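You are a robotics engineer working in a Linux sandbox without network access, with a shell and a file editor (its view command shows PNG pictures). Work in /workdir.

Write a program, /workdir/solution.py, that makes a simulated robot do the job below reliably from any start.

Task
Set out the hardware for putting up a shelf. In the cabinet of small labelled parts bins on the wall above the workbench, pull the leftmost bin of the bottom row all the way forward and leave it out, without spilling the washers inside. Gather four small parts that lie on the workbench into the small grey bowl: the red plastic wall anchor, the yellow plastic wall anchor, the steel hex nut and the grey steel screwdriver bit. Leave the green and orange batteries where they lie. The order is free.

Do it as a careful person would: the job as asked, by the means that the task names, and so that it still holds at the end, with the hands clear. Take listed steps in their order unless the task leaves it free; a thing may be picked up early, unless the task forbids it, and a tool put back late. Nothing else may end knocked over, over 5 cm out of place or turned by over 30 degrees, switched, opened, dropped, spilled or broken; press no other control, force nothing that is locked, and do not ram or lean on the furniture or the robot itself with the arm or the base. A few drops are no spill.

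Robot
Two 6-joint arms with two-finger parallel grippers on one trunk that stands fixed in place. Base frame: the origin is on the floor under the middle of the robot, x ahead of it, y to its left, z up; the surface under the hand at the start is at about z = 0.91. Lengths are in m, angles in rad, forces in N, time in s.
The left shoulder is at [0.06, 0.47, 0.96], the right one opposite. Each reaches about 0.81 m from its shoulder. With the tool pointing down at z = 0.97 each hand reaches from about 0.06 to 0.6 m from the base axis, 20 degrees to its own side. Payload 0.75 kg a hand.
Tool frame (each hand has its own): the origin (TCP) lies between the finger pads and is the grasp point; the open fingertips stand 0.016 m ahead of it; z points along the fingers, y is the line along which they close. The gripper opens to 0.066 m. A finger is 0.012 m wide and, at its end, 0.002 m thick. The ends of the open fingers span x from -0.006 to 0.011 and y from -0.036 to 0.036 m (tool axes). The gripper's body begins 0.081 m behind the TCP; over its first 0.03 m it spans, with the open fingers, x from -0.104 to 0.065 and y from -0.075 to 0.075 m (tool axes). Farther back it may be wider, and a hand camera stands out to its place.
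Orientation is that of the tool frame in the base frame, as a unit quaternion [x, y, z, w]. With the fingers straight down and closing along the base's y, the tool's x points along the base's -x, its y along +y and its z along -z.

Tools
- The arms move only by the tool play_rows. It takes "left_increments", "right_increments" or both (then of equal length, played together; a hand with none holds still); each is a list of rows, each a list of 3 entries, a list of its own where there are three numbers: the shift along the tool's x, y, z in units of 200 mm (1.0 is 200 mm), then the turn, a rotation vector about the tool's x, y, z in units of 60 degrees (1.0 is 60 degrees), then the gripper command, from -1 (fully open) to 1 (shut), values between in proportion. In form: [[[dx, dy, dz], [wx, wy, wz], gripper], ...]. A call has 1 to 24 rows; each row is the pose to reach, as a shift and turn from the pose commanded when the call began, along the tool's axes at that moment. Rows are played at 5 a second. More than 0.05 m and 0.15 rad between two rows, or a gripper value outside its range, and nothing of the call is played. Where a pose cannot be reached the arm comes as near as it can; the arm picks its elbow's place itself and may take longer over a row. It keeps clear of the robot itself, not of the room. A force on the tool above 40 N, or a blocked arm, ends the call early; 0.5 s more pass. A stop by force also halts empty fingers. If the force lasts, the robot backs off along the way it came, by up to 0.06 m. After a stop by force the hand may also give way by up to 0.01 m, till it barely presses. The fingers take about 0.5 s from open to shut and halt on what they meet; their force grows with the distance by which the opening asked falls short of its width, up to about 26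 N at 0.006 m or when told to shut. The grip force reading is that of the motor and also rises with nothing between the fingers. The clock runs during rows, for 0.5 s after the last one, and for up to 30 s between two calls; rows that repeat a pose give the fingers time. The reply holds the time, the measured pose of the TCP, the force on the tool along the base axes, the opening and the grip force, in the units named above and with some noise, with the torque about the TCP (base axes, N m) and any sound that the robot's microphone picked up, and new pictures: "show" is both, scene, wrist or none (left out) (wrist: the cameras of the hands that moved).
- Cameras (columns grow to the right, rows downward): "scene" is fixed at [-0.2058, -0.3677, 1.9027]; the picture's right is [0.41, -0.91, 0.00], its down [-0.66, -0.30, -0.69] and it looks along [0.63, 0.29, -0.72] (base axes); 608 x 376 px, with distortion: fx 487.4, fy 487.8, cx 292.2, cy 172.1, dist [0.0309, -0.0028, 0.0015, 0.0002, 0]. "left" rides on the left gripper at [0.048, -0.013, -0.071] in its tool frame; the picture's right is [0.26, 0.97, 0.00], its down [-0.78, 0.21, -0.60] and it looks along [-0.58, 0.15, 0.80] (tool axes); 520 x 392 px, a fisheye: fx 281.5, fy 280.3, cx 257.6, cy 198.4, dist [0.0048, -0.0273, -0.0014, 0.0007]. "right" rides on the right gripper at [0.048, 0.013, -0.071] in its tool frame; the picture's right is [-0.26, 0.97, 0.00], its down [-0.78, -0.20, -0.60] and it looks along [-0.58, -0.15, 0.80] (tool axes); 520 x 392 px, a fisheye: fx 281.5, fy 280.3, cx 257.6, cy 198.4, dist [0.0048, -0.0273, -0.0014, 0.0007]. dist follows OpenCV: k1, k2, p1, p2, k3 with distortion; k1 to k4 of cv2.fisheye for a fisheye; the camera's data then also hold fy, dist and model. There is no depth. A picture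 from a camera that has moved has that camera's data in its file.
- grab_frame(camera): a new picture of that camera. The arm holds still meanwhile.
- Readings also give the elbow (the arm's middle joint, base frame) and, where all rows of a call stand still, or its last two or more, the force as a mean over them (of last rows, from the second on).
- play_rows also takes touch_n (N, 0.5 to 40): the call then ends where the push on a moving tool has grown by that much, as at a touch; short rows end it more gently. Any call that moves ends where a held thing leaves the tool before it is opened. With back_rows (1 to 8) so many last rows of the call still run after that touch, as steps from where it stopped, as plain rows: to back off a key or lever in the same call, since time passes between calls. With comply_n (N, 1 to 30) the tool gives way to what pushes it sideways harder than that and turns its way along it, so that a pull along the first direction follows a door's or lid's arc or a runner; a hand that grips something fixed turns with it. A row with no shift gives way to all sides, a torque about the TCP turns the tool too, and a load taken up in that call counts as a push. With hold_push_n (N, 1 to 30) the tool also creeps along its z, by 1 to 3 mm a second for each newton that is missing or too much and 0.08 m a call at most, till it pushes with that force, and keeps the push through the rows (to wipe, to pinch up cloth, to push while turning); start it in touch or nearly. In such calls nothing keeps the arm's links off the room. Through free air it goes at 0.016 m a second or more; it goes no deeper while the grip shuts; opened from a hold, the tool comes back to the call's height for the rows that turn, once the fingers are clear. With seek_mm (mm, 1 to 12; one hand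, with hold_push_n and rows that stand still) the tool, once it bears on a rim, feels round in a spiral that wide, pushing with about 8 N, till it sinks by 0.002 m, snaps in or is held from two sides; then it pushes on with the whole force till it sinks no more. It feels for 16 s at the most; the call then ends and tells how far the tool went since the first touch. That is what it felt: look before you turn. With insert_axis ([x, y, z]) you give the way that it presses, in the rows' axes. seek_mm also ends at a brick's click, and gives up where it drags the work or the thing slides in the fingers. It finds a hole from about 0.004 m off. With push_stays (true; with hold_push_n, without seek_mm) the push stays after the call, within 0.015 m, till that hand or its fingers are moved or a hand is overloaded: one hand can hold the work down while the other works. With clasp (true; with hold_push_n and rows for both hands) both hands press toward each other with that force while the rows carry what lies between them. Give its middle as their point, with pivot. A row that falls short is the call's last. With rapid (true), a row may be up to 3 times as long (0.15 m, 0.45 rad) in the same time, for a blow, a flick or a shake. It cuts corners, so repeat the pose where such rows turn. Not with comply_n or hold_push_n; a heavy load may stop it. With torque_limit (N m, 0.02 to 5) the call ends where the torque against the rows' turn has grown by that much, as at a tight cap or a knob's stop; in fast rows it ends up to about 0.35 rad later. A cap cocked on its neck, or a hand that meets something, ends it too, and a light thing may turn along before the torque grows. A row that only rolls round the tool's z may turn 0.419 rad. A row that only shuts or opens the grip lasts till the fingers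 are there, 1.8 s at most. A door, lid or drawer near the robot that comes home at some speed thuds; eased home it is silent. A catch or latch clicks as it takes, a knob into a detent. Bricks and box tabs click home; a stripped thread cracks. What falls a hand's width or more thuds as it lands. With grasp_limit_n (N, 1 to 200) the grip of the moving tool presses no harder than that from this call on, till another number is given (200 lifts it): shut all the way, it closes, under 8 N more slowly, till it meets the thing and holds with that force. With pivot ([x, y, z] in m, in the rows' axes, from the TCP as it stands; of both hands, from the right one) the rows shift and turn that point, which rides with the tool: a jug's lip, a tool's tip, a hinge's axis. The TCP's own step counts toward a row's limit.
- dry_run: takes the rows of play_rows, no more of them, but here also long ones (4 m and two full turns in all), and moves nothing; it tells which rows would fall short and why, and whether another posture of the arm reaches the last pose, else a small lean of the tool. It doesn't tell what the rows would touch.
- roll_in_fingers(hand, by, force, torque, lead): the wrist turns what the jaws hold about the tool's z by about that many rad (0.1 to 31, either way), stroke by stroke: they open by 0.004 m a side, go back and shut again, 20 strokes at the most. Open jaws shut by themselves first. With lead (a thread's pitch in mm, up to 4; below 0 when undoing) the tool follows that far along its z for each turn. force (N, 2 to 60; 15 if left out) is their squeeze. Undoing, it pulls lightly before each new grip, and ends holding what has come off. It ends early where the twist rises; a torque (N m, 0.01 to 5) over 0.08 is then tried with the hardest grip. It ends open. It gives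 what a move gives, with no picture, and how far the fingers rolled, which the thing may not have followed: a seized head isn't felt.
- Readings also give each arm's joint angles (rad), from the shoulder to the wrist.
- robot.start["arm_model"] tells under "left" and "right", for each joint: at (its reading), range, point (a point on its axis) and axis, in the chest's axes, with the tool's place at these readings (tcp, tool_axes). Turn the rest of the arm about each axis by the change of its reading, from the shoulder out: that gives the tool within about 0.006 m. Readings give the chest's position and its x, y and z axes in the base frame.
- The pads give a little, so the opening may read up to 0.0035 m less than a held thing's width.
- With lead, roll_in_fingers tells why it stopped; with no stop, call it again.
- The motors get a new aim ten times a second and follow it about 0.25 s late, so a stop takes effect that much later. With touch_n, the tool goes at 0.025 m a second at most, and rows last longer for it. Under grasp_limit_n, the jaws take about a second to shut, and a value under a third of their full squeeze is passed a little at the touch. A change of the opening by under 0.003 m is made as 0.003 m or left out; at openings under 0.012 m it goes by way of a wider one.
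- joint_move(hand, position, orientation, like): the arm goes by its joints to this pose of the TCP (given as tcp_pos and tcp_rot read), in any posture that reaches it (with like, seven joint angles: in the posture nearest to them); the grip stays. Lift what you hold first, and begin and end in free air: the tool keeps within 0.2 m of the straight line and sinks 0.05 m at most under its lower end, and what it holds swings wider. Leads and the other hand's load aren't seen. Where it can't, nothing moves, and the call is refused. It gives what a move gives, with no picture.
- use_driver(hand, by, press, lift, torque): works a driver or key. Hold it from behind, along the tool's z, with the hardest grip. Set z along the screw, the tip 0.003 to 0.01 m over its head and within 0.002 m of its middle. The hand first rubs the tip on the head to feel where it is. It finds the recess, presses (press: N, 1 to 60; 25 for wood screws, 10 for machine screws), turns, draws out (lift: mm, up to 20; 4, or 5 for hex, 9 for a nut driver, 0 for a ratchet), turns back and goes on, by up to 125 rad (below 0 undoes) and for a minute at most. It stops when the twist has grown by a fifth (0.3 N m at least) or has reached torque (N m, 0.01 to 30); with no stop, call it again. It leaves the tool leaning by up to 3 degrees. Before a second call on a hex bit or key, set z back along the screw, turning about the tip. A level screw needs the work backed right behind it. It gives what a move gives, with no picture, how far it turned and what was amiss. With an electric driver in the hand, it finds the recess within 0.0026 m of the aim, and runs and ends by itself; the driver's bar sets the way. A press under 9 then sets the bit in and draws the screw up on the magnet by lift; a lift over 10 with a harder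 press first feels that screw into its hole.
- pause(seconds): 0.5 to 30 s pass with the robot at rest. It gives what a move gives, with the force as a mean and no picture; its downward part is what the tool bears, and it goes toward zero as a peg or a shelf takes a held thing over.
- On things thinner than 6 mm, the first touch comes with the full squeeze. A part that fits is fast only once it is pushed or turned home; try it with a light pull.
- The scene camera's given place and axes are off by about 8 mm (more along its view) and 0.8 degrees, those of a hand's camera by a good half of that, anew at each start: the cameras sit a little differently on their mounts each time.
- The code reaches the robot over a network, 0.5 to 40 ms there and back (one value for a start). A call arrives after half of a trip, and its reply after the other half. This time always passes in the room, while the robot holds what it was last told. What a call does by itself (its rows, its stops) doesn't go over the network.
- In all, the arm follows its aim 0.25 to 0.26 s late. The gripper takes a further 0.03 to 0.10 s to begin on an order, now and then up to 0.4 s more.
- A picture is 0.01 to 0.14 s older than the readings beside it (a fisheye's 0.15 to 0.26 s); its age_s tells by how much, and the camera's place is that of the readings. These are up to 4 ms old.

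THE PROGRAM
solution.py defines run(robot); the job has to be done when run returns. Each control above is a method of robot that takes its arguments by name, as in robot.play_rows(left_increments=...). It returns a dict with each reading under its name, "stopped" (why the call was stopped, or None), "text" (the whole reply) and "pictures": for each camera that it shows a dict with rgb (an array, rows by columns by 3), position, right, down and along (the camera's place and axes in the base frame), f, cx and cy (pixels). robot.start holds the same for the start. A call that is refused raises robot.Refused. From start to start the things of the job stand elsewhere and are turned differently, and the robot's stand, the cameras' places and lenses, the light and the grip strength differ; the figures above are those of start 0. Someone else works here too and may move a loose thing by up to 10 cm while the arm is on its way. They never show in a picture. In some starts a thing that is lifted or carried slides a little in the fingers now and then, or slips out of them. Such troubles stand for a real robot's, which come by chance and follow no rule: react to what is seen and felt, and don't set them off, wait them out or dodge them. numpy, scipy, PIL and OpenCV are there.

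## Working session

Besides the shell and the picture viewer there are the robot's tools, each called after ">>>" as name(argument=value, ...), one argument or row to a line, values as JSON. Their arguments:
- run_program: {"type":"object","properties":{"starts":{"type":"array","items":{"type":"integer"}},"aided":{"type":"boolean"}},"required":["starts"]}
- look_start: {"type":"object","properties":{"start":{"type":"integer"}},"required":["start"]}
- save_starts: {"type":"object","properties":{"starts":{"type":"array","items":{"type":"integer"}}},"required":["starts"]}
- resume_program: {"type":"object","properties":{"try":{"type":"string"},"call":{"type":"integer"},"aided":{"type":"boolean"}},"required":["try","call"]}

Start 0 reads:
time_s: 0.0
left_tcp_pos: [0.3005, 0.4704, 1.1582]
left_tcp_rot: [0.0, 1.0, 0.0, -0.004]
left_contact_force: [0.6, 0.3, -0.2]
left_ft_torque: [0.03, -0.03, -0.04]
left_opening: 0.066
left_grip_force: 0.1
left_joint angles: [-0.002, -0.335, 0.0, 1.583, 0.0, 1.901, -0.003]
left_elbow: [0.0169, 0.4701, 1.263]
right_tcp_pos: [0.3005, -0.4699, 1.1584]
right_tcp_rot: [-0.001, 1.0, 0.001, -0.003]
right_contact_force: [0.2, 0.1, 0.1]
right_ft_torque: [-0.01, 0.05, -0.01]
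right_opening: 0.066
right_grip_force: 0.1
right_joint angles: [0.0, -0.337, 0.0, 1.585, 0.002, 1.901, -0.003]
right_elbow: [0.0169, -0.47, 1.2628]
chest position: [-0.0001, 0.0, 0.96]
chest axes: [[1.0, 0.0, 0.0], [0.0, 1.0, 0.0], [0.0, 0.0, 1.0]]
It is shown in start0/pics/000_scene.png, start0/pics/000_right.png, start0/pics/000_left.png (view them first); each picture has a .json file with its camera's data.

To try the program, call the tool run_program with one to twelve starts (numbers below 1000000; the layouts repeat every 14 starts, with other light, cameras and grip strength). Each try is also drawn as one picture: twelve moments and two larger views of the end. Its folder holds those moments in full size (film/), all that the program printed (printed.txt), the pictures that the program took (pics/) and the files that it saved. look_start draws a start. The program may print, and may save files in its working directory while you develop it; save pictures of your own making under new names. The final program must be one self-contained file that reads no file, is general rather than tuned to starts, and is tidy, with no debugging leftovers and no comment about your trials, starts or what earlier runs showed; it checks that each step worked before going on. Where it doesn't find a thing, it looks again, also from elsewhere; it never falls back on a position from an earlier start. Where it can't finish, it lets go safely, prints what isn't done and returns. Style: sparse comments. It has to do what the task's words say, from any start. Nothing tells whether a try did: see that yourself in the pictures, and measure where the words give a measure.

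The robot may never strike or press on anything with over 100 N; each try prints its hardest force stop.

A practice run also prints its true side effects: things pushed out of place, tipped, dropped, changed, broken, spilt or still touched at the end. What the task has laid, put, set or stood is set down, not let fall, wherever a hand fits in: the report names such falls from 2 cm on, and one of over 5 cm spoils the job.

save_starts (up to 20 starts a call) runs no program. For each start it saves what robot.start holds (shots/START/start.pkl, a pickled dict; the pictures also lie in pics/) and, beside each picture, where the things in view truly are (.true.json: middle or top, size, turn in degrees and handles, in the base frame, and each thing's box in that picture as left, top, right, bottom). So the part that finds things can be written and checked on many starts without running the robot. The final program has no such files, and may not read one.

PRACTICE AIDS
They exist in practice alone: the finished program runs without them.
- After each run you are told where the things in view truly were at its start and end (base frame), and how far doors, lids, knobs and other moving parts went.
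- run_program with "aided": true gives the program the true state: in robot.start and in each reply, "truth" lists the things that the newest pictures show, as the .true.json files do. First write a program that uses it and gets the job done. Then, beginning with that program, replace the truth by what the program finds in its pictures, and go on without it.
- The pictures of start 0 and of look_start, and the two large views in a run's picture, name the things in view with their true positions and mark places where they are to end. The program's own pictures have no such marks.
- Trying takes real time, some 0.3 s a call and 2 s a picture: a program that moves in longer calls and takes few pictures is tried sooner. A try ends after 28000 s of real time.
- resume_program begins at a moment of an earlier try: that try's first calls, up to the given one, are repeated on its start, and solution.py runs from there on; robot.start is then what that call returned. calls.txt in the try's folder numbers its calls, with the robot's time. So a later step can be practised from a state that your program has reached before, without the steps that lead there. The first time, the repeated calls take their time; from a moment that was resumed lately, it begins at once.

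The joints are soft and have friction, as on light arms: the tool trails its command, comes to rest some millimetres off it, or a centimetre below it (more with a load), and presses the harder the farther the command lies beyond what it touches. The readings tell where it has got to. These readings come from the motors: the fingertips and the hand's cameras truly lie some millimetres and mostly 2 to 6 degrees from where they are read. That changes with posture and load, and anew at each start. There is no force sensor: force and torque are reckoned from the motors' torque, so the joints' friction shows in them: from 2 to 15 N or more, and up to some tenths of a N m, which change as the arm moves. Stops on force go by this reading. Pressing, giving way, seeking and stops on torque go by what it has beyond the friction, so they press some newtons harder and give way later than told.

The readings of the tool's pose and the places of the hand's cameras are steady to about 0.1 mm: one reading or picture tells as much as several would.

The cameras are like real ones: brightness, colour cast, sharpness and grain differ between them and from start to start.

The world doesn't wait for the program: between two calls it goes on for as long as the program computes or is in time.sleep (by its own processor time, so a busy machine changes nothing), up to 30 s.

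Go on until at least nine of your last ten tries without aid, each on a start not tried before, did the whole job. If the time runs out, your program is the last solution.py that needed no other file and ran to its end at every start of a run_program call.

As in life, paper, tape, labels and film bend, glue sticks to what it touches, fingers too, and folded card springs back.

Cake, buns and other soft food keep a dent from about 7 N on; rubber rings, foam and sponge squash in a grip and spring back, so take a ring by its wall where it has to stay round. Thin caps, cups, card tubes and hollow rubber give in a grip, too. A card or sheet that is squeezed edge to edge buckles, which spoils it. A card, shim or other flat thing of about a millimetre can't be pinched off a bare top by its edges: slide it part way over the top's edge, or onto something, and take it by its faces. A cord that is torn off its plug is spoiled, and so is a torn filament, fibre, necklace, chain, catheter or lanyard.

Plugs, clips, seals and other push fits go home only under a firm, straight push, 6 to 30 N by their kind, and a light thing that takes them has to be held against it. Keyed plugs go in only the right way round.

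```bash
cd /workdir; ls -laR . | head -50; cat start0/pics/*.json; nproc; free -g; python3 -c "import cv2, numpy, scipy, sys; print(sys.version, cv2.__version__, numpy.__version__, scipy.__version__)"; pip list 2>/dev/null
```

```text
.:
total 16
drwxr-xr-x  4 agent agent 4096 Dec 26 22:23 .
drwxr-xr-x 22 root  root  4096 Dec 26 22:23 ..
drwxr-xr-x  2 agent agent 4096 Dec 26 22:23 pics
drwxr-xr-x  3 agent agent 4096 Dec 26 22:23 start0

./pics:
total 8
drwxr-xr-x 2 agent agent 4096 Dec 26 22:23 .
drwxr-xr-x 4 agent agent 4096 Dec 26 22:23 ..

./start0:
total 12
drwxr-xr-x 3 agent agent 4096 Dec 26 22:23 .
drwxr-xr-x 4 agent agent 4096 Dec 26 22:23 ..
drwxr-xr-x 2 agent agent 4096 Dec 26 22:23 pics

./start0/pics:
total 868
drwxr-xr-x 2 agent agent   4096 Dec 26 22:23 .
drwxr-xr-x 3 agent agent   4096 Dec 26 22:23 ..
-rw-r--r-- 1 agent agent    273 Jan  1  1970 000_left.json
-rw-r--r-- 1 agent agent 268242 Jan  1  1970 000_left.png
-rw-r--r-- 1 agent agent    277 Jan  1  1970 000_right.json
-rw-r--r-- 1 agent agent 267940 Jan  1  1970 000_right.png
-rw-r--r-- 1 agent agent    278 Jan  1  1970 000_scene.json
-rw-r--r-- 1 agent agent 326869 Jan  1  1970 000_scene.png
{"position": [0.253, 0.4587, 1.2297], "right": [-0.2554, 0.9669, 0.0014], "down": [0.7794, 0.2051, 0.592], "along": [0.5721, 0.1522, -0.8059], "f": 281.5, "cx": 257.6, "cy": 198.4, "fy": 280.3, "dist": [0.0048, -0.0273, -0.0014, 0.0007], "model": "fisheye", "age_s": 0.185}{"position": [0.2528, -0.4567, 1.2295], "right": [0.2546, 0.967, -0.0003], "down": [0.7794, -0.2049, 0.5921], "along": [0.5725, -0.1509, -0.8059], "f": 281.5, "cx": 257.6, "cy": 198.4, "fy": 280.3, "dist": [0.0048, -0.0273, -0.0014, 0.0007], "model": "fisheye", "age_s": 0.165}{"position": [-0.2058, -0.3677, 1.9027], "right": [0.4128, -0.9108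, 0.0], "down": [-0.6584, -0.2985, -0.6909], "along": [0.6293, 0.2852, -0.7229], "f": 487.4, "cx": 292.2, "cy": 172.1, "fy": 487.8, "dist": [0.0309, -0.0028, 0.0015, 0.0002, 0], "model": "radial", "age_s": 0.089}2
               total        used        free      shared  buff/cache   available
Mem:               3           0           3           0           0           3
Swap:              0           0           0
3.13.15 (main, Aug  5 2026, 12:25:43) [GCC 15.3.0] 4.12.0 2.3.5 1.16.1
```

View /workdir/start0/pics/000_scene.png

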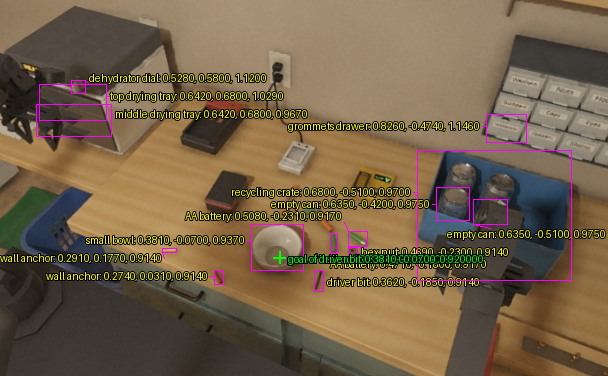

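View /workdir/start0/pics/000_right.png

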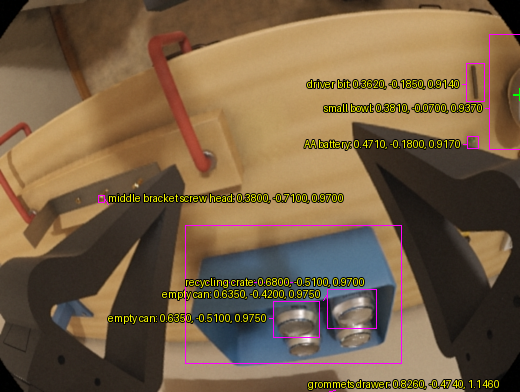

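View /workdir/start0/pics/000_left.png

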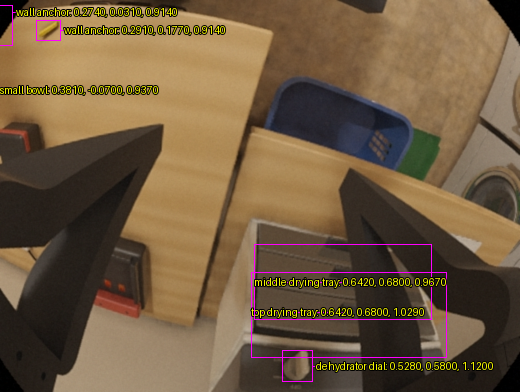

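>>> save_starts(
  starts=[0,1,2,3,4,5,6,7,8,9,10,11,12,13,14,15,16,17,18,19],
)

```text
shots/0: start.pkl, pics/000_scene.true.json, pics/000_right.true.json, pics/000_left.true.json
shots/1: start.pkl, pics/000_scene.true.json, pics/000_right.true.json, pics/000_left.true.json
shots/2: start.pkl, pics/000_scene.true.json, pics/000_right.true.json, pics/000_left.true.json
shots/3: start.pkl, pics/000_scene.true.json, pics/000_right.true.json, pics/000_left.true.json
shots/4: start.pkl, pics/000_scene.true.json, pics/000_right.true.json, pics/000_left.true.json
shots/5: start.pkl, pics/000_scene.true.json, pics/000_right.true.json, pics/000_left.true.json
shots/6: start.pkl, pics/000_scene.true.json, pics/000_right.true.json, pics/000_left.true.json
shots/7: start.pkl, pics/000_scene.true.json, pics/000_right.true.json, pics/000_left.true.json
shots/8: start.pkl, pics/000_scene.true.json, pics/000_right.true.json, pics/000_left.true.json
shots/9: start.pkl, pics/000_scene.true.json, pics/000_right.true.json, pics/000_left.true.json
shots/10: start.pkl, pics/000_scene.true.json, pics/000_right.true.json, pics/000_left.true.json
shots/11: start.pkl, pics/000_scene.true.json, pics/000_right.true.json, pics/000_left.true.json
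shots/12: start.pkl, pics/000_scene.true.json, pics/000_right.true.json, pics/000_left.true.json
shots/13: start.pkl, pics/000_scene.true.json, pics/000_right.true.json, pics/000_left.true.json
shots/14: start.pkl, pics/000_scene.true.json, pics/000_right.true.json, pics/000_left.true.json
shots/15: start.pkl, pics/000_scene.true.json, pics/000_right.true.json, pics/000_left.true.json
shots/16: start.pkl, pics/000_scene.true.json, pics/000_right.true.json, pics/000_left.true.json
shots/17: start.pkl, pics/000_scene.true.json, pics/000_right.true.json, pics/000_left.true.json
shots/18: start.pkl, pics/000_scene.true.json, pics/000_right.true.json, pics/000_left.true.json
shots/19: start.pkl, pics/000_scene.true.json, pics/000_right.true.json, pics/000_left.true.json
```

```bash
cd /workdir; ls -la shots/0 shots/0/pics; python3 -c "
import pickle, pprint, numpy as np
s=pickle.load(open('shots/0/start.pkl','rb'))
for k,v in s.items():
    if k=='pictures':
        for c,p in v.items():
            print(c,{kk:(vv.shape if kk=='rgb' else vv) for kk,vv in p.items()})
    else: print(k, ':', v)
"; cat shots/0/pics/000_scene.true.json
```

```text
shots/0:
total 1884
drwxr-xr-x  3 agent agent    4096 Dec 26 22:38 .
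drwxr-xr-x 22 agent agent    4096 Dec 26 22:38 ..
drwxr-xr-x  2 agent agent    4096 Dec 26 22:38 pics
-rw-r--r--  1 agent agent 1913855 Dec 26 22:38 start.pkl

shots/0/pics:
total 860
drwxr-xr-x 2 agent agent   4096 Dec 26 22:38 .
drwxr-xr-x 3 agent agent   4096 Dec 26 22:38 ..
-rw-r--r-- 1 agent agent    273 Jan  1  1970 000_left.json
-rw-r--r-- 1 agent agent 270121 Jan  1  1970 000_left.png
-rw-r--r-- 1 agent agent   2533 Jan  1  1970 000_left.true.json
-rw-r--r-- 1 agent agent    277 Jan  1  1970 000_right.json
-rw-r--r-- 1 agent agent 262016 Jan  1  1970 000_right.png
-rw-r--r-- 1 agent agent   2597 Jan  1  1970 000_right.true.json
-rw-r--r-- 1 agent agent    278 Jan  1  1970 000_scene.json
-rw-r--r-- 1 agent agent 315117 Jan  1  1970 000_scene.png
-rw-r--r-- 1 agent agent   2767 Jan  1  1970 000_scene.true.json
stopped : None
text : time_s: 0.0
left_tcp_pos: [0.3005, 0.4704, 1.1582]
left_tcp_rot: [0.0, 1.0, 0.0, -0.004]
left_contact_force: [0.6, 0.3, -0.2]
left_ft_torque: [0.03, -0.03, -0.04]
left_opening: 0.066
left_grip_force: 0.1
left_joint angles: [-0.002, -0.335, 0.0, 1.583, 0.0, 1.901, -0.003]
left_elbow: [0.0169, 0.4701, 1.263]
right_tcp_pos: [0.3005, -0.4699, 1.1584]
right_tcp_rot: [-0.001, 1.0, 0.001, -0.003]
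right_contact_force: [0.2, 0.1, 0.1]
right_ft_torque: [-0.01, 0.05, -0.01]
right_opening: 0.066
right_grip_force: 0.1
right_joint angles: [0.0, -0.337, 0.0, 1.585, 0.002, 1.901, -0.003]
right_elbow: [0.0169, -0.47, 1.2628]
chest position: [-0.0001, 0.0, 0.96]
chest axes: [[1.0, 0.0, 0.0], [0.0, 1.0, 0.0], [0.0, 0.0, 1.0]]
time_s : 0.0
left_tcp_pos : [0.3005, 0.4704, 1.1582]
left_tcp_rot : [0.0, 1.0, 0.0, -0.004]
left_contact_force : [0.6, 0.3, -0.2]
left_ft_torque : [0.03, -0.03, -0.04]
left_opening : 0.066
left_grip_force : 0.1
left_joint angles : [-0.002, -0.335, 0.0, 1.583, 0.0, 1.901, -0.003]
left_elbow : [0.0169, 0.4701, 1.263]
right_tcp_pos : [0.3005, -0.4699, 1.1584]
right_tcp_rot : [-0.001, 1.0, 0.001, -0.003]
right_contact_force : [0.2, 0.1, 0.1]
right_ft_torque : [-0.01, 0.05, -0.01]
right_opening : 0.066
right_grip_force : 0.1
right_joint angles : [0.0, -0.337, 0.0, 1.585, 0.002, 1.901, -0.003]
right_elbow : [0.0169, -0.47, 1.2628]
chest position : [-0.0001, 0.0, 0.96]
chest axes : [[1.0, 0.0, 0.0], [0.0, 1.0, 0.0], [0.0, 0.0, 1.0]]
scene {'position': array([-0.2058, -0.3677,  1.9027]), 'right': array([ 0.4128, -0.9108,  0.    ]), 'down': array([-0.6584, -0.2985, -0.6909]), 'along': array([ 0.6293,  0.2852, -0.7229]), 'f': 487.4, 'cx': 292.2, 'cy': 172.1, 'fy': 487.8, 'dist': array([ 0.0309, -0.0028,  0.0015,  0.0002,  0.    ]), 'model': 'radial', 'age_s': 0.089, 'rgb': (376, 608, 3)}
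right {'position': array([ 0.2528, -0.4567,  1.2295]), 'right': array([ 2.546e-01,  9.670e-01, -3.000e-04]), 'down': array([ 0.7794, -0.2049,  0.5921]), 'along': array([ 0.5725, -0.1509, -0.8059]), 'f': 281.5, 'cx': 257.6, 'cy': 198.4, 'fy': 280.3, 'dist': array([ 0.0048, -0.0273, -0.0014,  0.0007]), 'model': 'fisheye', 'age_s': 0.165, 'rgb': (392, 520, 3)}
left {'position': array([0.253 , 0.4587, 1.2297]), 'right': array([-0.2554,  0.9669,  0.0014]), 'down': array([0.7794, 0.2051, 0.592 ]), 'along': array([ 0.5721,  0.1522, -0.8059]), 'f': 281.5, 'cx': 257.6, 'cy': 198.4, 'fy': 280.3, 'dist': array([ 0.0048, -0.0273, -0.0014,  0.0007]), 'model': 'fisheye', 'age_s': 0.185, 'rgb': (392, 520, 3)}
arm_model : {'left': {'at': [-0.00209, -0.33598, 0.0, 1.58371, 0.00035, 1.90066, -0.00314], 'range': [[-3.05433, 3.05433], [-1.81514, 1.22173], [0.0, 0.0], [0.03491, 3.10669], [-3.05433, 3.05433], [-1.8326, 2.19911], [-3.05433, 3.05433]], 'point': [[0.06, 0.47, -0.048], [0.06, 0.47, 0.0], [0.06, 0.47, 0.0], [0.0173, 0.4699, 0.3029], [0.207, 0.4703, 0.3663], [0.3018, 0.4705, 0.3981], [0.3011, 0.4705, 0.2933]], 'axis': [[0.0, 0.0, -1.0], [-0.0022, 1.0, 0.0], [0.0, 0.0, 0.0], [-0.0022, 1.0, 0.0], [-0.9483, -0.0021, -0.3174], [-0.0021, 1.0, -0.0003], [0.007, 0.0003, 1.0]], 'slides': [False, False, False, False, False, False, False], 'tcp': [0.3005, 0.4705, 0.1983], 'tool_axes': [[-1.0, 0.0003, 0.0062], [0.0003, 1.0, -0.0003], [-0.0062, -0.0003, -1.0]]}, 'right': {'at': [-0.00052, -0.33615, 0.0, 1.58389, 0.00087, 1.90031, -0.00279], 'range': [[-3.05433, 3.05433], [-1.81514, 1.22173], [0.0, 0.0], [0.03491, 3.10669], [-3.05433, 3.05433], [-1.8326, 2.19911], [-3.05433, 3.05433]], 'point': [[0.06, -0.47, -0.0481], [0.06, -0.47, 0.0], [0.06, -0.47, 0.0], [0.0172, -0.47, 0.3029], [0.2069, -0.4701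, 0.3663], [0.3017, -0.4701, 0.3981], [0.3011, -0.47, 0.2933]], 'axis': [[0.0, 0.0, 1.0], [0.0005, 1.0, 0.0], [0.0, 0.0, 0.0], [0.0005, 1.0, 0.0], [0.9483, -0.0005, 0.3175], [0.0002, 1.0, 0.0009], [-0.0064, 0.0009, -1.0]], 'slides': [False, False, False, False, False, False, False], 'tcp': [0.3005, -0.4699, 0.1984], 'tool_axes': [[-1.0, -0.0017, 0.0056], [-0.0017, 1.0, 0.0009], [-0.0056, 0.0009, -1.0]]}}
{"time_s": 0.0, "things": [{"name": "grommets drawer", "centre": [0.826, -0.474, 1.146], "handles": [[0.757, -0.474, 1.142]], "moves": "slides", "axis": [-1.0, 0.0, 0.0], "now": 0.0, "shut_open": [0.0, 0.09], "box": [486, 114, 526, 142]}, {"name": "wall anchor", "centre": [0.274, 0.031, 0.914], "size": [0.009, 0.035, 0.01], "yaw": 142.0, "tilt": 2, "foot_top_z": [0.909, 0.92], "box": [214, 270, 223, 284]}, {"name": "small bowl", "centre": [0.381, -0.07, 0.937], "size": [0.12, 0.12, 0.053], "yaw": -175.0, "tilt": 0, "foot_top_z": [0.91, 0.963], "box": [251, 224, 303, 270]}, {"name": "wall anchor", "centre": [0.291, 0.177, 0.914], "size": [0.009, 0.035, 0.01], "yaw": -153.0, "tilt": 2, "foot_top_z": [0.909, 0.92], "box": [162, 248, 176, 252]}, {"name": "hex nut", "centre": [0.469, -0.23, 0.914], "size": [0.022, 0.019, 0.008], "yaw": -4.0, "tilt": 0, "foot_top_z": [0.91, 0.918], "box": [348, 247, 357, 257]}, {"name": "driver bit", "centre": [0.362, -0.185, 0.914], "size": [0.006, 0.05, 0.007], "yaw": -83.0, "tilt": 0, "foot_top_z": [0.91, 0.917], "box": [314, 270, 323, 291]}, {"name": "dehydrator dial", "centre": [0.528, 0.58, 1.12], "handles": [[0.52, 0.58, 1.12]], "moves": "turns", "axis": [1.0, 0.0, 0.0], "pivot": [0.54, 0.58, 1.12], "now": 0.0, "shut_open": [0.0, 120.0], "box": [71, 80, 85, 93]}, {"name": "middle bracket screw head", "centre": [0.38, -0.71, 0.97], "moves":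 "turns", "axis": [0.0, 0.0, -1.0], "pivot": [0.38, -0.71, 0.972], "now": 0.0, "shut_open": [0.0, 360.0]}, {"name": "empty can", "centre": [0.635, -0.51, 0.975], "size": [0.066, 0.066, 0.122], "yaw": 30.0, "tilt": 0, "foot_top_z": [0.914, 1.036], "box": [473, 199, 507, 224]}, {"name": "empty can", "centre": [0.635, -0.42, 0.975], "size": [0.066, 0.066, 0.122], "yaw": -110.0, "tilt": 0, "foot_top_z": [0.914, 1.036], "box": [436, 187, 469, 220]}, {"name": "AA battery", "centre": [0.508, -0.231, 0.917], "size": [0.015, 0.05, 0.013], "yaw": -16.0, "tilt": 0, "foot_top_z": [0.91, 0.923], "box": [348, 231, 367, 246]}, {"name": "AA battery", "centre": [0.471, -0.18, 0.917], "size": [0.015, 0.05, 0.013], "yaw": -66.0, "tilt": 0, "foot_top_z": [0.91, 0.923], "box": [330, 233, 337, 253]}, {"name": "top drying tray", "centre": [0.642, 0.68, 1.029], "handles": [[0.52, 0.68, 1.037]], "moves": "slides", "axis": [-1.0, 0.0, 0.0], "now": 0.0, "shut_open": [0.0, 0.2], "box": [39, 84, 106, 120]}, {"name": "recycling crate", "centre": [0.68, -0.51, 0.97], "size": [0.3, 0.22, 0.12], "yaw": -90.0, "tilt": 0, "foot_top_z": [0.91, 1.03], "box": [417, 150, 571, 280]}, {"name": "middle drying tray", "centre": [0.642, 0.68, 0.967], "handles": [[0.52, 0.68, 0.975]], "moves": "slides", "axis": [-1.0, 0.0, 0.0], "now": 0.0, "shut_open": [0.0, 0.2], "box": [36, 104, 111, 136]}]}
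```

```bash
cd /workdir; mkdir -p v; cat > summ.py <<'E'
import json,glob,sys,pickle
for s in range(20):
    th={}
    for c in ['scene','left','right']:
        for t in json.load(open(f'shots/{s}/pics/000_{c}.true.json'))['things']:
            th[(t['name'],tuple(t['centre']))]=t
    print('--',s)
    for (n,c),t in sorted(th.items()):
        if n in('empty can','top drying tray','middle drying tray'): continue
        print('  ',n,c,t.get('size',''),t.get('yaw',''),t.get('handles',''),t.get('axis',''))
E
python3 summ.py
python3 -c "
import cv2,numpy as np
for k in range(0,20,4):
    ims=[cv2.imread(f'shots/{s}/pics/000_scene.png') for s in range(k,k+4)]
    m=np.vstack([np.hstack(ims[:2]),np.hstack(ims[2:])])
    cv2.imwrite(f'v/m{k}.png',cv2.resize(m,None,fx=1.5,fy=1.5,interpolation=cv2.INTER_CUBIC))
"
```

```text
-- 0
   AA battery (0.471, -0.18, 0.917) [0.015, 0.05, 0.013] -66.0  
   AA battery (0.508, -0.231, 0.917) [0.015, 0.05, 0.013] -16.0  
   dehydrator dial (0.528, 0.58, 1.12)   [[0.52, 0.58, 1.12]] [1.0, 0.0, 0.0]
   driver bit (0.362, -0.185, 0.914) [0.006, 0.05, 0.007] -83.0  
   grommets drawer (0.826, -0.474, 1.146)   [[0.757, -0.474, 1.142]] [-1.0, 0.0, 0.0]
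   hex nut (0.469, -0.23, 0.914) [0.022, 0.019, 0.008] -4.0  
   middle bracket screw head (0.38, -0.71, 0.97)    [0.0, 0.0, -1.0]
   recycling crate (0.68, -0.51, 0.97) [0.3, 0.22, 0.12] -90.0  
   small bowl (0.381, -0.07, 0.937) [0.12, 0.12, 0.053] -175.0  
   wall anchor (0.274, 0.031, 0.914) [0.009, 0.035, 0.01] 142.0  
   wall anchor (0.291, 0.177, 0.914) [0.009, 0.035, 0.01] -153.0  
-- 1
   AA battery (0.471, -0.18, 0.917) [0.015, 0.05, 0.013] -66.0  
   AA battery (0.508, -0.231, 0.917) [0.015, 0.05, 0.013] -16.0  
   dehydrator dial (0.528, 0.58, 1.12)   [[0.52, 0.58, 1.12]] [1.0, 0.0, 0.0]
   driver bit (0.299, -0.3, 0.914) [0.006, 0.05, 0.007] 49.0  
   grommets drawer (0.826, -0.474, 1.146)   [[0.757, -0.474, 1.142]] [-1.0, 0.0, 0.0]
   hex nut (0.309, -0.239, 0.914) [0.022, 0.019, 0.008] 97.0  
   middle bracket screw head (0.38, -0.71, 0.97)    [0.0, 0.0, -1.0]
   recycling crate (0.68, -0.51, 0.97) [0.3, 0.22, 0.12] -90.0  
   right bracket screw head (0.38, -0.77, 0.954)    [0.0, 0.0, -1.0]
   small bowl (0.312, -0.062, 0.937) [0.12, 0.12, 0.053] -173.0  
   wall anchor (0.319, 0.082, 0.914) [0.009, 0.035, 0.01] -43.0  
   wall anchor (0.344, 0.297, 0.914) [0.009, 0.035, 0.01] 47.0  
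-- 2
   AA battery (0.471, -0.18, 0.917) [0.015, 0.05, 0.013] -66.0  
   AA battery (0.508, -0.231, 0.917) [0.015, 0.05, 0.013] -16.0  
   dehydrator dial (0.528, 0.58, 1.12)   [[0.52, 0.58, 1.12]] [1.0, 0.0, 0.0]
   driver bit (0.275, -0.317, 0.914) [0.006, 0.05, 0.007] -9.0  
   grommets drawer (0.826, -0.474, 1.146)   [[0.757, -0.474, 1.142]] [-1.0, 0.0, 0.0]
   hex nut (0.272, -0.419, 0.914) [0.022, 0.019, 0.008] 149.0  
   middle bracket screw head (0.38, -0.71, 0.97)    [0.0, 0.0, -1.0]
   recycling crate (0.68, -0.51, 0.97) [0.3, 0.22, 0.12] -90.0  
   small bowl (0.369, -0.036, 0.937) [0.12, 0.12, 0.053] -48.0  
   wall anchor (0.274, 0.105, 0.914) [0.009, 0.035, 0.01] 176.0  
   wall anchor (0.428, 0.236, 0.914) [0.009, 0.035, 0.01] 12.0  
-- 3
   AA battery (0.508, -0.181, 0.917) [0.015, 0.05, 0.013] -16.0  
   dehydrator dial (0.528, 0.63, 1.12)   [[0.52, 0.63, 1.12]] [1.0, 0.0, 0.0]
   driver bit (0.274, -0.028, 0.914) [0.006, 0.05, 0.007] 159.0  
   grommets drawer (0.826, -0.424, 1.146)   [[0.757, -0.424, 1.142]] [-1.0, 0.0, 0.0]
   hex nut (0.379, -0.237, 0.914) [0.022, 0.019, 0.008] 32.0  
   middle bracket screw head (0.38, -0.66, 0.97)    [0.0, 0.0, -1.0]
   recycling crate (0.68, -0.46, 0.97) [0.3, 0.22, 0.12] -90.0  
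   small bowl (0.396, -0.022, 0.937) [0.12, 0.12, 0.053] -1.0  
   spare drill battery (0.495, 0.18, 0.934) [0.076, 0.114, 0.049] -85.0  
   wall anchor (0.445, 0.338, 0.914) [0.009, 0.035, 0.01] 23.0  
   wall anchor (0.465, 0.106, 0.914) [0.009, 0.035, 0.01] 135.0  
-- 4
   AA battery (0.471, -0.18, 0.917) [0.015, 0.05, 0.013] -66.0  
   AA battery (0.508, -0.231, 0.917) [0.015, 0.05, 0.013] -16.0  
   dehydrator dial (0.528, 0.58, 1.12)   [[0.52, 0.58, 1.12]] [1.0, 0.0, 0.0]
   driver bit (0.342, -0.345, 0.914) [0.006, 0.05, 0.007] -149.0  
   grommets drawer (0.826, -0.474, 1.146)   [[0.757, -0.474, 1.142]] [-1.0, 0.0, 0.0]
   hex nut (0.391, -0.207, 0.914) [0.022, 0.019, 0.008] -82.0  
   left bracket screw head (0.38, -0.65, 0.97)    [0.0, 0.0, -1.0]
   middle bracket screw head (0.38, -0.71, 0.97)    [0.0, 0.0, -1.0]
   recycling crate (0.68, -0.51, 0.97) [0.3, 0.22, 0.12] -90.0  
   right bracket screw head (0.38, -0.77, 0.954)    [0.0, 0.0, -1.0]
   small bowl (0.328, -0.04, 0.937) [0.12, 0.12, 0.053] 24.0  
   wall anchor (0.357, 0.291, 0.914) [0.009, 0.035, 0.01] -152.0  
   wall anchor (0.364, 0.077, 0.914) [0.009, 0.035, 0.01] 175.0  
-- 5
   AA battery (0.471, -0.18, 0.917) [0.015, 0.05, 0.013] -66.0  
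   AA battery (0.508, -0.231, 0.917) [0.015, 0.05, 0.013] -16.0  
   dehydrator dial (0.528, 0.58, 1.12)   [[0.52, 0.58, 1.12]] [1.0, 0.0, 0.0]
   driver bit (0.306, -0.235, 0.914) [0.006, 0.05, 0.007] -103.0  
   grommets drawer (0.826, -0.474, 1.146)   [[0.757, -0.474, 1.142]] [-1.0, 0.0, 0.0]
   hex nut (0.377, -0.24, 0.914) [0.022, 0.019, 0.008] 119.0  
   middle bracket screw head (0.38, -0.71, 0.97)    [0.0, 0.0, -1.0]
   recycling crate (0.68, -0.51, 0.97) [0.3, 0.22, 0.12] -90.0  
   right bracket screw head (0.38, -0.77, 0.954)    [0.0, 0.0, -1.0]
   small bowl (0.36, -0.029, 0.937) [0.12, 0.12, 0.053] 77.0  
   wall anchor (0.278, 0.089, 0.914) [0.009, 0.035, 0.01] -80.0  
   wall anchor (0.399, 0.227, 0.914) [0.009, 0.035, 0.01] -8.0  
-- 6
   AA battery (0.508, -0.331, 0.917) [0.015, 0.05, 0.013] -16.0  
   AA battery (0.543, -0.192, 0.917) [0.015, 0.05, 0.013] 43.0  
   bottom drying tray (0.642, 0.58, 0.905)   [[0.52, 0.58, 0.913]] [-1.0, 0.0, 0.0]
   dehydrator dial (0.528, 0.48, 1.12)   [[0.52, 0.48, 1.12]] [1.0, 0.0, 0.0]
   driver bit (0.393, -0.218, 0.914) [0.006, 0.05, 0.007] -99.0  
   food dehydrator (0.685, 0.58, 1.01) [0.32, 0.29, 0.28] -90.0  
   grommets drawer (0.826, -0.574, 1.146)   [[0.757, -0.574, 1.142]] [-1.0, 0.0, 0.0]
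   hex nut (0.378, -0.43, 0.914) [0.022, 0.019, 0.008] -85.0  
   left bracket screw head (0.38, -0.75, 0.97)    [0.0, 0.0, -1.0]
   small bowl (0.364, -0.116, 0.937) [0.12, 0.12, 0.053] -83.0  
   wall anchor (0.382, 0.101, 0.914) [0.009, 0.035, 0.01] 137.0  
   wall anchor (0.402, 0.01, 0.914) [0.009, 0.035, 0.01] -105.0  
-- 7
   AA battery (0.471, -0.18, 0.917) [0.015, 0.05, 0.013] -66.0  
   AA battery (0.508, -0.231, 0.917) [0.015, 0.05, 0.013] -16.0  
   dehydrator dial (0.528, 0.58, 1.12)   [[0.52, 0.58, 1.12]] [1.0, 0.0, 0.0]
   driver bit (0.282, -0.241, 0.914) [0.006, 0.05, 0.007] 176.0  
   grommets drawer (0.826, -0.474, 1.146)   [[0.757, -0.474, 1.142]] [-1.0, 0.0, 0.0]
   hex nut (0.38, -0.198, 0.914) [0.022, 0.019, 0.008] 75.0  
   left bracket screw head (0.38, -0.65, 0.97)    [0.0, 0.0, -1.0]
   middle bracket screw head (0.38, -0.71, 0.97)    [0.0, 0.0, -1.0]
   recycling crate (0.68, -0.51, 0.97) [0.3, 0.22, 0.12] -90.0  
   small bowl (0.327, -0.097, 0.937) [0.12, 0.12, 0.053] 1.0  
   wall anchor (0.308, 0.105, 0.914) [0.009, 0.035, 0.01] 168.0  
   wall anchor (0.397, 0.181, 0.914) [0.009, 0.035, 0.01] 103.0  
-- 8
   AA battery (0.471, -0.18, 0.917) [0.015, 0.05, 0.013] -66.0  
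   AA battery (0.508, -0.231, 0.917) [0.015, 0.05, 0.013] -16.0  
   dehydrator dial (0.528, 0.58, 1.12)   [[0.52, 0.58, 1.12]] [1.0, 0.0, 0.0]
   driver bit (0.311, -0.236, 0.914) [0.006, 0.05, 0.007] -95.0  
   grommets drawer (0.826, -0.474, 1.146)   [[0.757, -0.474, 1.142]] [-1.0, 0.0, 0.0]
   hex nut (0.289, -0.358, 0.914) [0.022, 0.019, 0.008] -153.0  
   left bracket screw head (0.38, -0.65, 0.97)    [0.0, 0.0, -1.0]
   recycling crate (0.68, -0.51, 0.97) [0.3, 0.22, 0.12] -90.0  
   small bowl (0.391, -0.067, 0.937) [0.12, 0.12, 0.053] -17.0  
   wall anchor (0.35, 0.077, 0.914) [0.009, 0.035, 0.01] -162.0  
   wall anchor (0.369, 0.229, 0.914) [0.009, 0.035, 0.01] 2.0  
-- 9
   AA battery (0.471, -0.18, 0.917) [0.015, 0.05, 0.013] -66.0  
   AA battery (0.508, -0.231, 0.917) [0.015, 0.05, 0.013] -16.0  
   dehydrator dial (0.528, 0.58, 1.12)   [[0.52, 0.58, 1.12]] [1.0, 0.0, 0.0]
   driver bit (0.429, -0.267, 0.914) [0.006, 0.05, 0.007] 53.0  
   grommets drawer (0.826, -0.474, 1.146)   [[0.757, -0.474, 1.142]] [-1.0, 0.0, 0.0]
   hex nut (0.281, -0.345, 0.914) [0.022, 0.019, 0.008] 122.0  
   middle bracket screw head (0.38, -0.71, 0.97)    [0.0, 0.0, -1.0]
   recycling crate (0.68, -0.51, 0.97) [0.3, 0.22, 0.12] -90.0  
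   small bowl (0.386, -0.022, 0.937) [0.12, 0.12, 0.053] -22.0  
   wall anchor (0.273, 0.236, 0.914) [0.009, 0.035, 0.01] 48.0  
   wall anchor (0.279, 0.046, 0.914) [0.009, 0.035, 0.01] -48.0  
-- 10
   AA battery (0.471, -0.18, 0.917) [0.015, 0.05, 0.013] -66.0  
   AA battery (0.508, -0.231, 0.917) [0.015, 0.05, 0.013] -16.0  
   dehydrator dial (0.528, 0.58, 1.12)   [[0.52, 0.58, 1.12]] [1.0, 0.0, 0.0]
   driver bit (0.33, -0.217, 0.914) [0.006, 0.05, 0.007] 139.0  
   grommets drawer (0.826, -0.474, 1.146)   [[0.757, -0.474, 1.142]] [-1.0, 0.0, 0.0]
   hex nut (0.413, -0.335, 0.914) [0.022, 0.019, 0.008] 0.0  
   left bracket screw head (0.38, -0.65, 0.97)    [0.0, 0.0, -1.0]
   recycling crate (0.68, -0.51, 0.97) [0.3, 0.22, 0.12] -90.0  
   small bowl (0.348, -0.002, 0.937) [0.12, 0.12, 0.053] 75.0  
   spare drill battery (0.495, 0.13, 0.934) [0.076, 0.114, 0.049] -85.0  
   wall anchor (0.334, 0.254, 0.914) [0.009, 0.035, 0.01] -179.0  
   wall anchor (0.392, 0.11, 0.914) [0.009, 0.035, 0.01] -149.0  
-- 11
   AA battery (0.471, -0.18, 0.917) [0.015, 0.05, 0.013] -66.0  
   AA battery (0.508, -0.231, 0.917) [0.015, 0.05, 0.013] -16.0  
   dehydrator dial (0.528, 0.58, 1.12)   [[0.52, 0.58, 1.12]] [1.0, 0.0, 0.0]
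   driver bit (0.296, -0.177, 0.914) [0.006, 0.05, 0.007] -89.0  
   grommets drawer (0.826, -0.474, 1.146)   [[0.757, -0.474, 1.142]] [-1.0, 0.0, 0.0]
   hex nut (0.448, -0.231, 0.914) [0.022, 0.019, 0.008] -33.0  
   middle bracket screw head (0.38, -0.71, 0.97)    [0.0, 0.0, -1.0]
   recycling crate (0.68, -0.51, 0.97) [0.3, 0.22, 0.12] -90.0  
   right bracket screw head (0.38, -0.77, 0.954)    [0.0, 0.0, -1.0]
   small bowl (0.368, -0.021, 0.937) [0.12, 0.12, 0.053] 32.0  
   wall anchor (0.289, 0.094, 0.914) [0.009, 0.035, 0.01] 98.0  
   wall anchor (0.413, 0.246, 0.914) [0.009, 0.035, 0.01] -149.0  
-- 12
   AA battery (0.471, -0.18, 0.917) [0.015, 0.05, 0.013] -66.0  
   AA battery (0.508, -0.231, 0.917) [0.015, 0.05, 0.013] -16.0  
   dehydrator dial (0.528, 0.58, 1.12)   [[0.52, 0.58, 1.12]] [1.0, 0.0, 0.0]
   driver bit (0.318, -0.271, 0.914) [0.006, 0.05, 0.007] 168.0  
   grommets drawer (0.826, -0.474, 1.146)   [[0.757, -0.474, 1.142]] [-1.0, 0.0, 0.0]
   hex nut (0.288, -0.327, 0.914) [0.022, 0.019, 0.008] 98.0  
   left bracket screw head (0.38, -0.65, 0.97)    [0.0, 0.0, -1.0]
   middle bracket screw head (0.38, -0.71, 0.97)    [0.0, 0.0, -1.0]
   recycling crate (0.68, -0.51, 0.97) [0.3, 0.22, 0.12] -90.0  
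   right bracket screw head (0.38, -0.77, 0.954)    [0.0, 0.0, -1.0]
   small bowl (0.329, -0.049, 0.937) [0.12, 0.12, 0.053] -91.0  
   wall anchor (0.345, 0.063, 0.914) [0.009, 0.035, 0.01] -100.0  
   wall anchor (0.417, 0.315, 0.914) [0.009, 0.035, 0.01] -102.0  
-- 13
   AA battery (0.471, -0.28, 0.917) [0.015, 0.05, 0.013] -66.0  
   AA battery (0.519, -0.241, 0.917) [0.015, 0.05, 0.013] 147.0  
   bottom drying tray (0.642, 0.58, 0.905)   [[0.52, 0.58, 0.913]] [-1.0, 0.0, 0.0]
   dehydrator dial (0.528, 0.48, 1.12)   [[0.52, 0.48, 1.12]] [1.0, 0.0, 0.0]
   driver bit (0.411, -0.269, 0.914) [0.006, 0.05, 0.007] 138.0  
   food dehydrator (0.685, 0.58, 1.01) [0.32, 0.29, 0.28] -90.0  
   grommets drawer (0.826, -0.574, 1.146)   [[0.757, -0.574, 1.142]] [-1.0, 0.0, 0.0]
   hex nut (0.357, -0.287, 0.914) [0.022, 0.019, 0.008] 117.0  
   left bracket screw head (0.38, -0.75, 0.97)    [0.0, 0.0, -1.0]
   small bowl (0.376, -0.16, 0.937) [0.12, 0.12, 0.053] 167.0  
   wall anchor (0.353, 0.219, 0.914) [0.009, 0.035, 0.01] -55.0  
   wall anchor (0.372, -0.007, 0.914) [0.009, 0.035, 0.01] -94.0  
-- 14
   AA battery (0.471, -0.18, 0.917) [0.015, 0.05, 0.013] -66.0  
   AA battery (0.508, -0.231, 0.917) [0.015, 0.05, 0.013] -16.0  
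   dehydrator dial (0.528, 0.58, 1.12)   [[0.52, 0.58, 1.12]] [1.0, 0.0, 0.0]
   driver bit (0.362, -0.185, 0.914) [0.006, 0.05, 0.007] -83.0  
   grommets drawer (0.826, -0.474, 1.146)   [[0.757, -0.474, 1.142]] [-1.0, 0.0, 0.0]
   hex nut (0.469, -0.23, 0.914) [0.022, 0.019, 0.008] -4.0  
   recycling crate (0.68, -0.51, 0.97) [0.3, 0.22, 0.12] -90.0  
   small bowl (0.381, -0.07, 0.937) [0.12, 0.12, 0.053] -175.0  
   wall anchor (0.274, 0.031, 0.914) [0.009, 0.035, 0.01] 142.0  
   wall anchor (0.291, 0.177, 0.914) [0.009, 0.035, 0.01] -153.0  
-- 15
   AA battery (0.471, -0.18, 0.917) [0.015, 0.05, 0.013] -66.0  
   AA battery (0.508, -0.231, 0.917) [0.015, 0.05, 0.013] -16.0  
   dehydrator dial (0.528, 0.58, 1.12)   [[0.52, 0.58, 1.12]] [1.0, 0.0, 0.0]
   driver bit (0.299, -0.3, 0.914) [0.006, 0.05, 0.007] 49.0  
   grommets drawer (0.826, -0.474, 1.146)   [[0.757, -0.474, 1.142]] [-1.0, 0.0, 0.0]
   hex nut (0.309, -0.239, 0.914) [0.022, 0.019, 0.008] 97.0  
   recycling crate (0.68, -0.51, 0.97) [0.3, 0.22, 0.12] -90.0  
   small bowl (0.312, -0.062, 0.937) [0.12, 0.12, 0.053] -173.0  
   wall anchor (0.319, 0.082, 0.914) [0.009, 0.035, 0.01] -43.0  
   wall anchor (0.344, 0.297, 0.914) [0.009, 0.035, 0.01] 47.0  
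-- 16
   AA battery (0.471, -0.18, 0.917) [0.015, 0.05, 0.013] -66.0  
   AA battery (0.508, -0.231, 0.917) [0.015, 0.05, 0.013] -16.0  
   dehydrator dial (0.528, 0.58, 1.12)   [[0.52, 0.58, 1.12]] [1.0, 0.0, 0.0]
   driver bit (0.275, -0.317, 0.914) [0.006, 0.05, 0.007] -9.0  
   grommets drawer (0.826, -0.474, 1.146)   [[0.757, -0.474, 1.142]] [-1.0, 0.0, 0.0]
   hex nut (0.272, -0.419, 0.914) [0.022, 0.019, 0.008] 149.0  
   recycling crate (0.68, -0.51, 0.97) [0.3, 0.22, 0.12] -90.0  
   small bowl (0.369, -0.036, 0.937) [0.12, 0.12, 0.053] -48.0  
   wall anchor (0.274, 0.105, 0.914) [0.009, 0.035, 0.01] 176.0  
   wall anchor (0.428, 0.236, 0.914) [0.009, 0.035, 0.01] 12.0  
-- 17
   AA battery (0.508, -0.181, 0.917) [0.015, 0.05, 0.013] -16.0  
   dehydrator dial (0.528, 0.63, 1.12)   [[0.52, 0.63, 1.12]] [1.0, 0.0, 0.0]
   driver bit (0.274, -0.028, 0.914) [0.006, 0.05, 0.007] 159.0  
   grommets drawer (0.826, -0.424, 1.146)   [[0.757, -0.424, 1.142]] [-1.0, 0.0, 0.0]
   hex nut (0.379, -0.237, 0.914) [0.022, 0.019, 0.008] 32.0  
   recycling crate (0.68, -0.46, 0.97) [0.3, 0.22, 0.12] -90.0  
   small bowl (0.396, -0.022, 0.937) [0.12, 0.12, 0.053] -1.0  
   spare drill battery (0.495, 0.18, 0.934) [0.076, 0.114, 0.049] -85.0  
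   wall anchor (0.445, 0.338, 0.914) [0.009, 0.035, 0.01] 23.0  
   wall anchor (0.465, 0.106, 0.914) [0.009, 0.035, 0.01] 135.0  
-- 18
   AA battery (0.471, -0.18, 0.917) [0.015, 0.05, 0.013] -66.0  
   AA battery (0.508, -0.231, 0.917) [0.015, 0.05, 0.013] -16.0  
   dehydrator dial (0.528, 0.58, 1.12)   [[0.52, 0.58, 1.12]] [1.0, 0.0, 0.0]
   driver bit (0.342, -0.345, 0.914) [0.006, 0.05, 0.007] -149.0  
   grommets drawer (0.826, -0.474, 1.146)   [[0.757, -0.474, 1.142]] [-1.0, 0.0, 0.0]
   hex nut (0.391, -0.207, 0.914) [0.022, 0.019, 0.008] -82.0  
   left bracket screw head (0.38, -0.65, 0.97)    [0.0, 0.0, -1.0]
   middle bracket screw head (0.38, -0.71, 0.97)    [0.0, 0.0, -1.0]
   recycling crate (0.68, -0.51, 0.97) [0.3, 0.22, 0.12] -90.0  
   right bracket screw head (0.38, -0.77, 0.954)    [0.0, 0.0, -1.0]
   small bowl (0.328, -0.04, 0.937) [0.12, 0.12, 0.053] 24.0  
   wall anchor (0.357, 0.291, 0.914) [0.009, 0.035, 0.01] -152.0  
   wall anchor (0.364, 0.077, 0.914) [0.009, 0.035, 0.01] 175.0  
-- 19
   AA battery (0.471, -0.18, 0.917) [0.015, 0.05, 0.013] -66.0  
   AA battery (0.508, -0.231, 0.917) [0.015, 0.05, 0.013] -16.0  
   dehydrator dial (0.528, 0.58, 1.12)   [[0.52, 0.58, 1.12]] [1.0, 0.0, 0.0]
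   driver bit (0.306, -0.235, 0.914) [0.006, 0.05, 0.007] -103.0  
   grommets drawer (0.826, -0.474, 1.146)   [[0.757, -0.474, 1.142]] [-1.0, 0.0, 0.0]
   hex nut (0.377, -0.24, 0.914) [0.022, 0.019, 0.008] 119.0  
   left bracket screw head (0.38, -0.65, 0.97)    [0.0, 0.0, -1.0]
   middle bracket screw head (0.38, -0.71, 0.97)    [0.0, 0.0, -1.0]
   recycling crate (0.68, -0.51, 0.97) [0.3, 0.22, 0.12] -90.0  
   right bracket screw head (0.38, -0.77, 0.954)    [0.0, 0.0, -1.0]
   small bowl (0.36, -0.029, 0.937) [0.12, 0.12, 0.053] 77.0  
   wall anchor (0.278, 0.089, 0.914) [0.009, 0.035, 0.01] -80.0  
   wall anchor (0.399, 0.227, 0.914) [0.009, 0.035, 0.01] -8.0  
```

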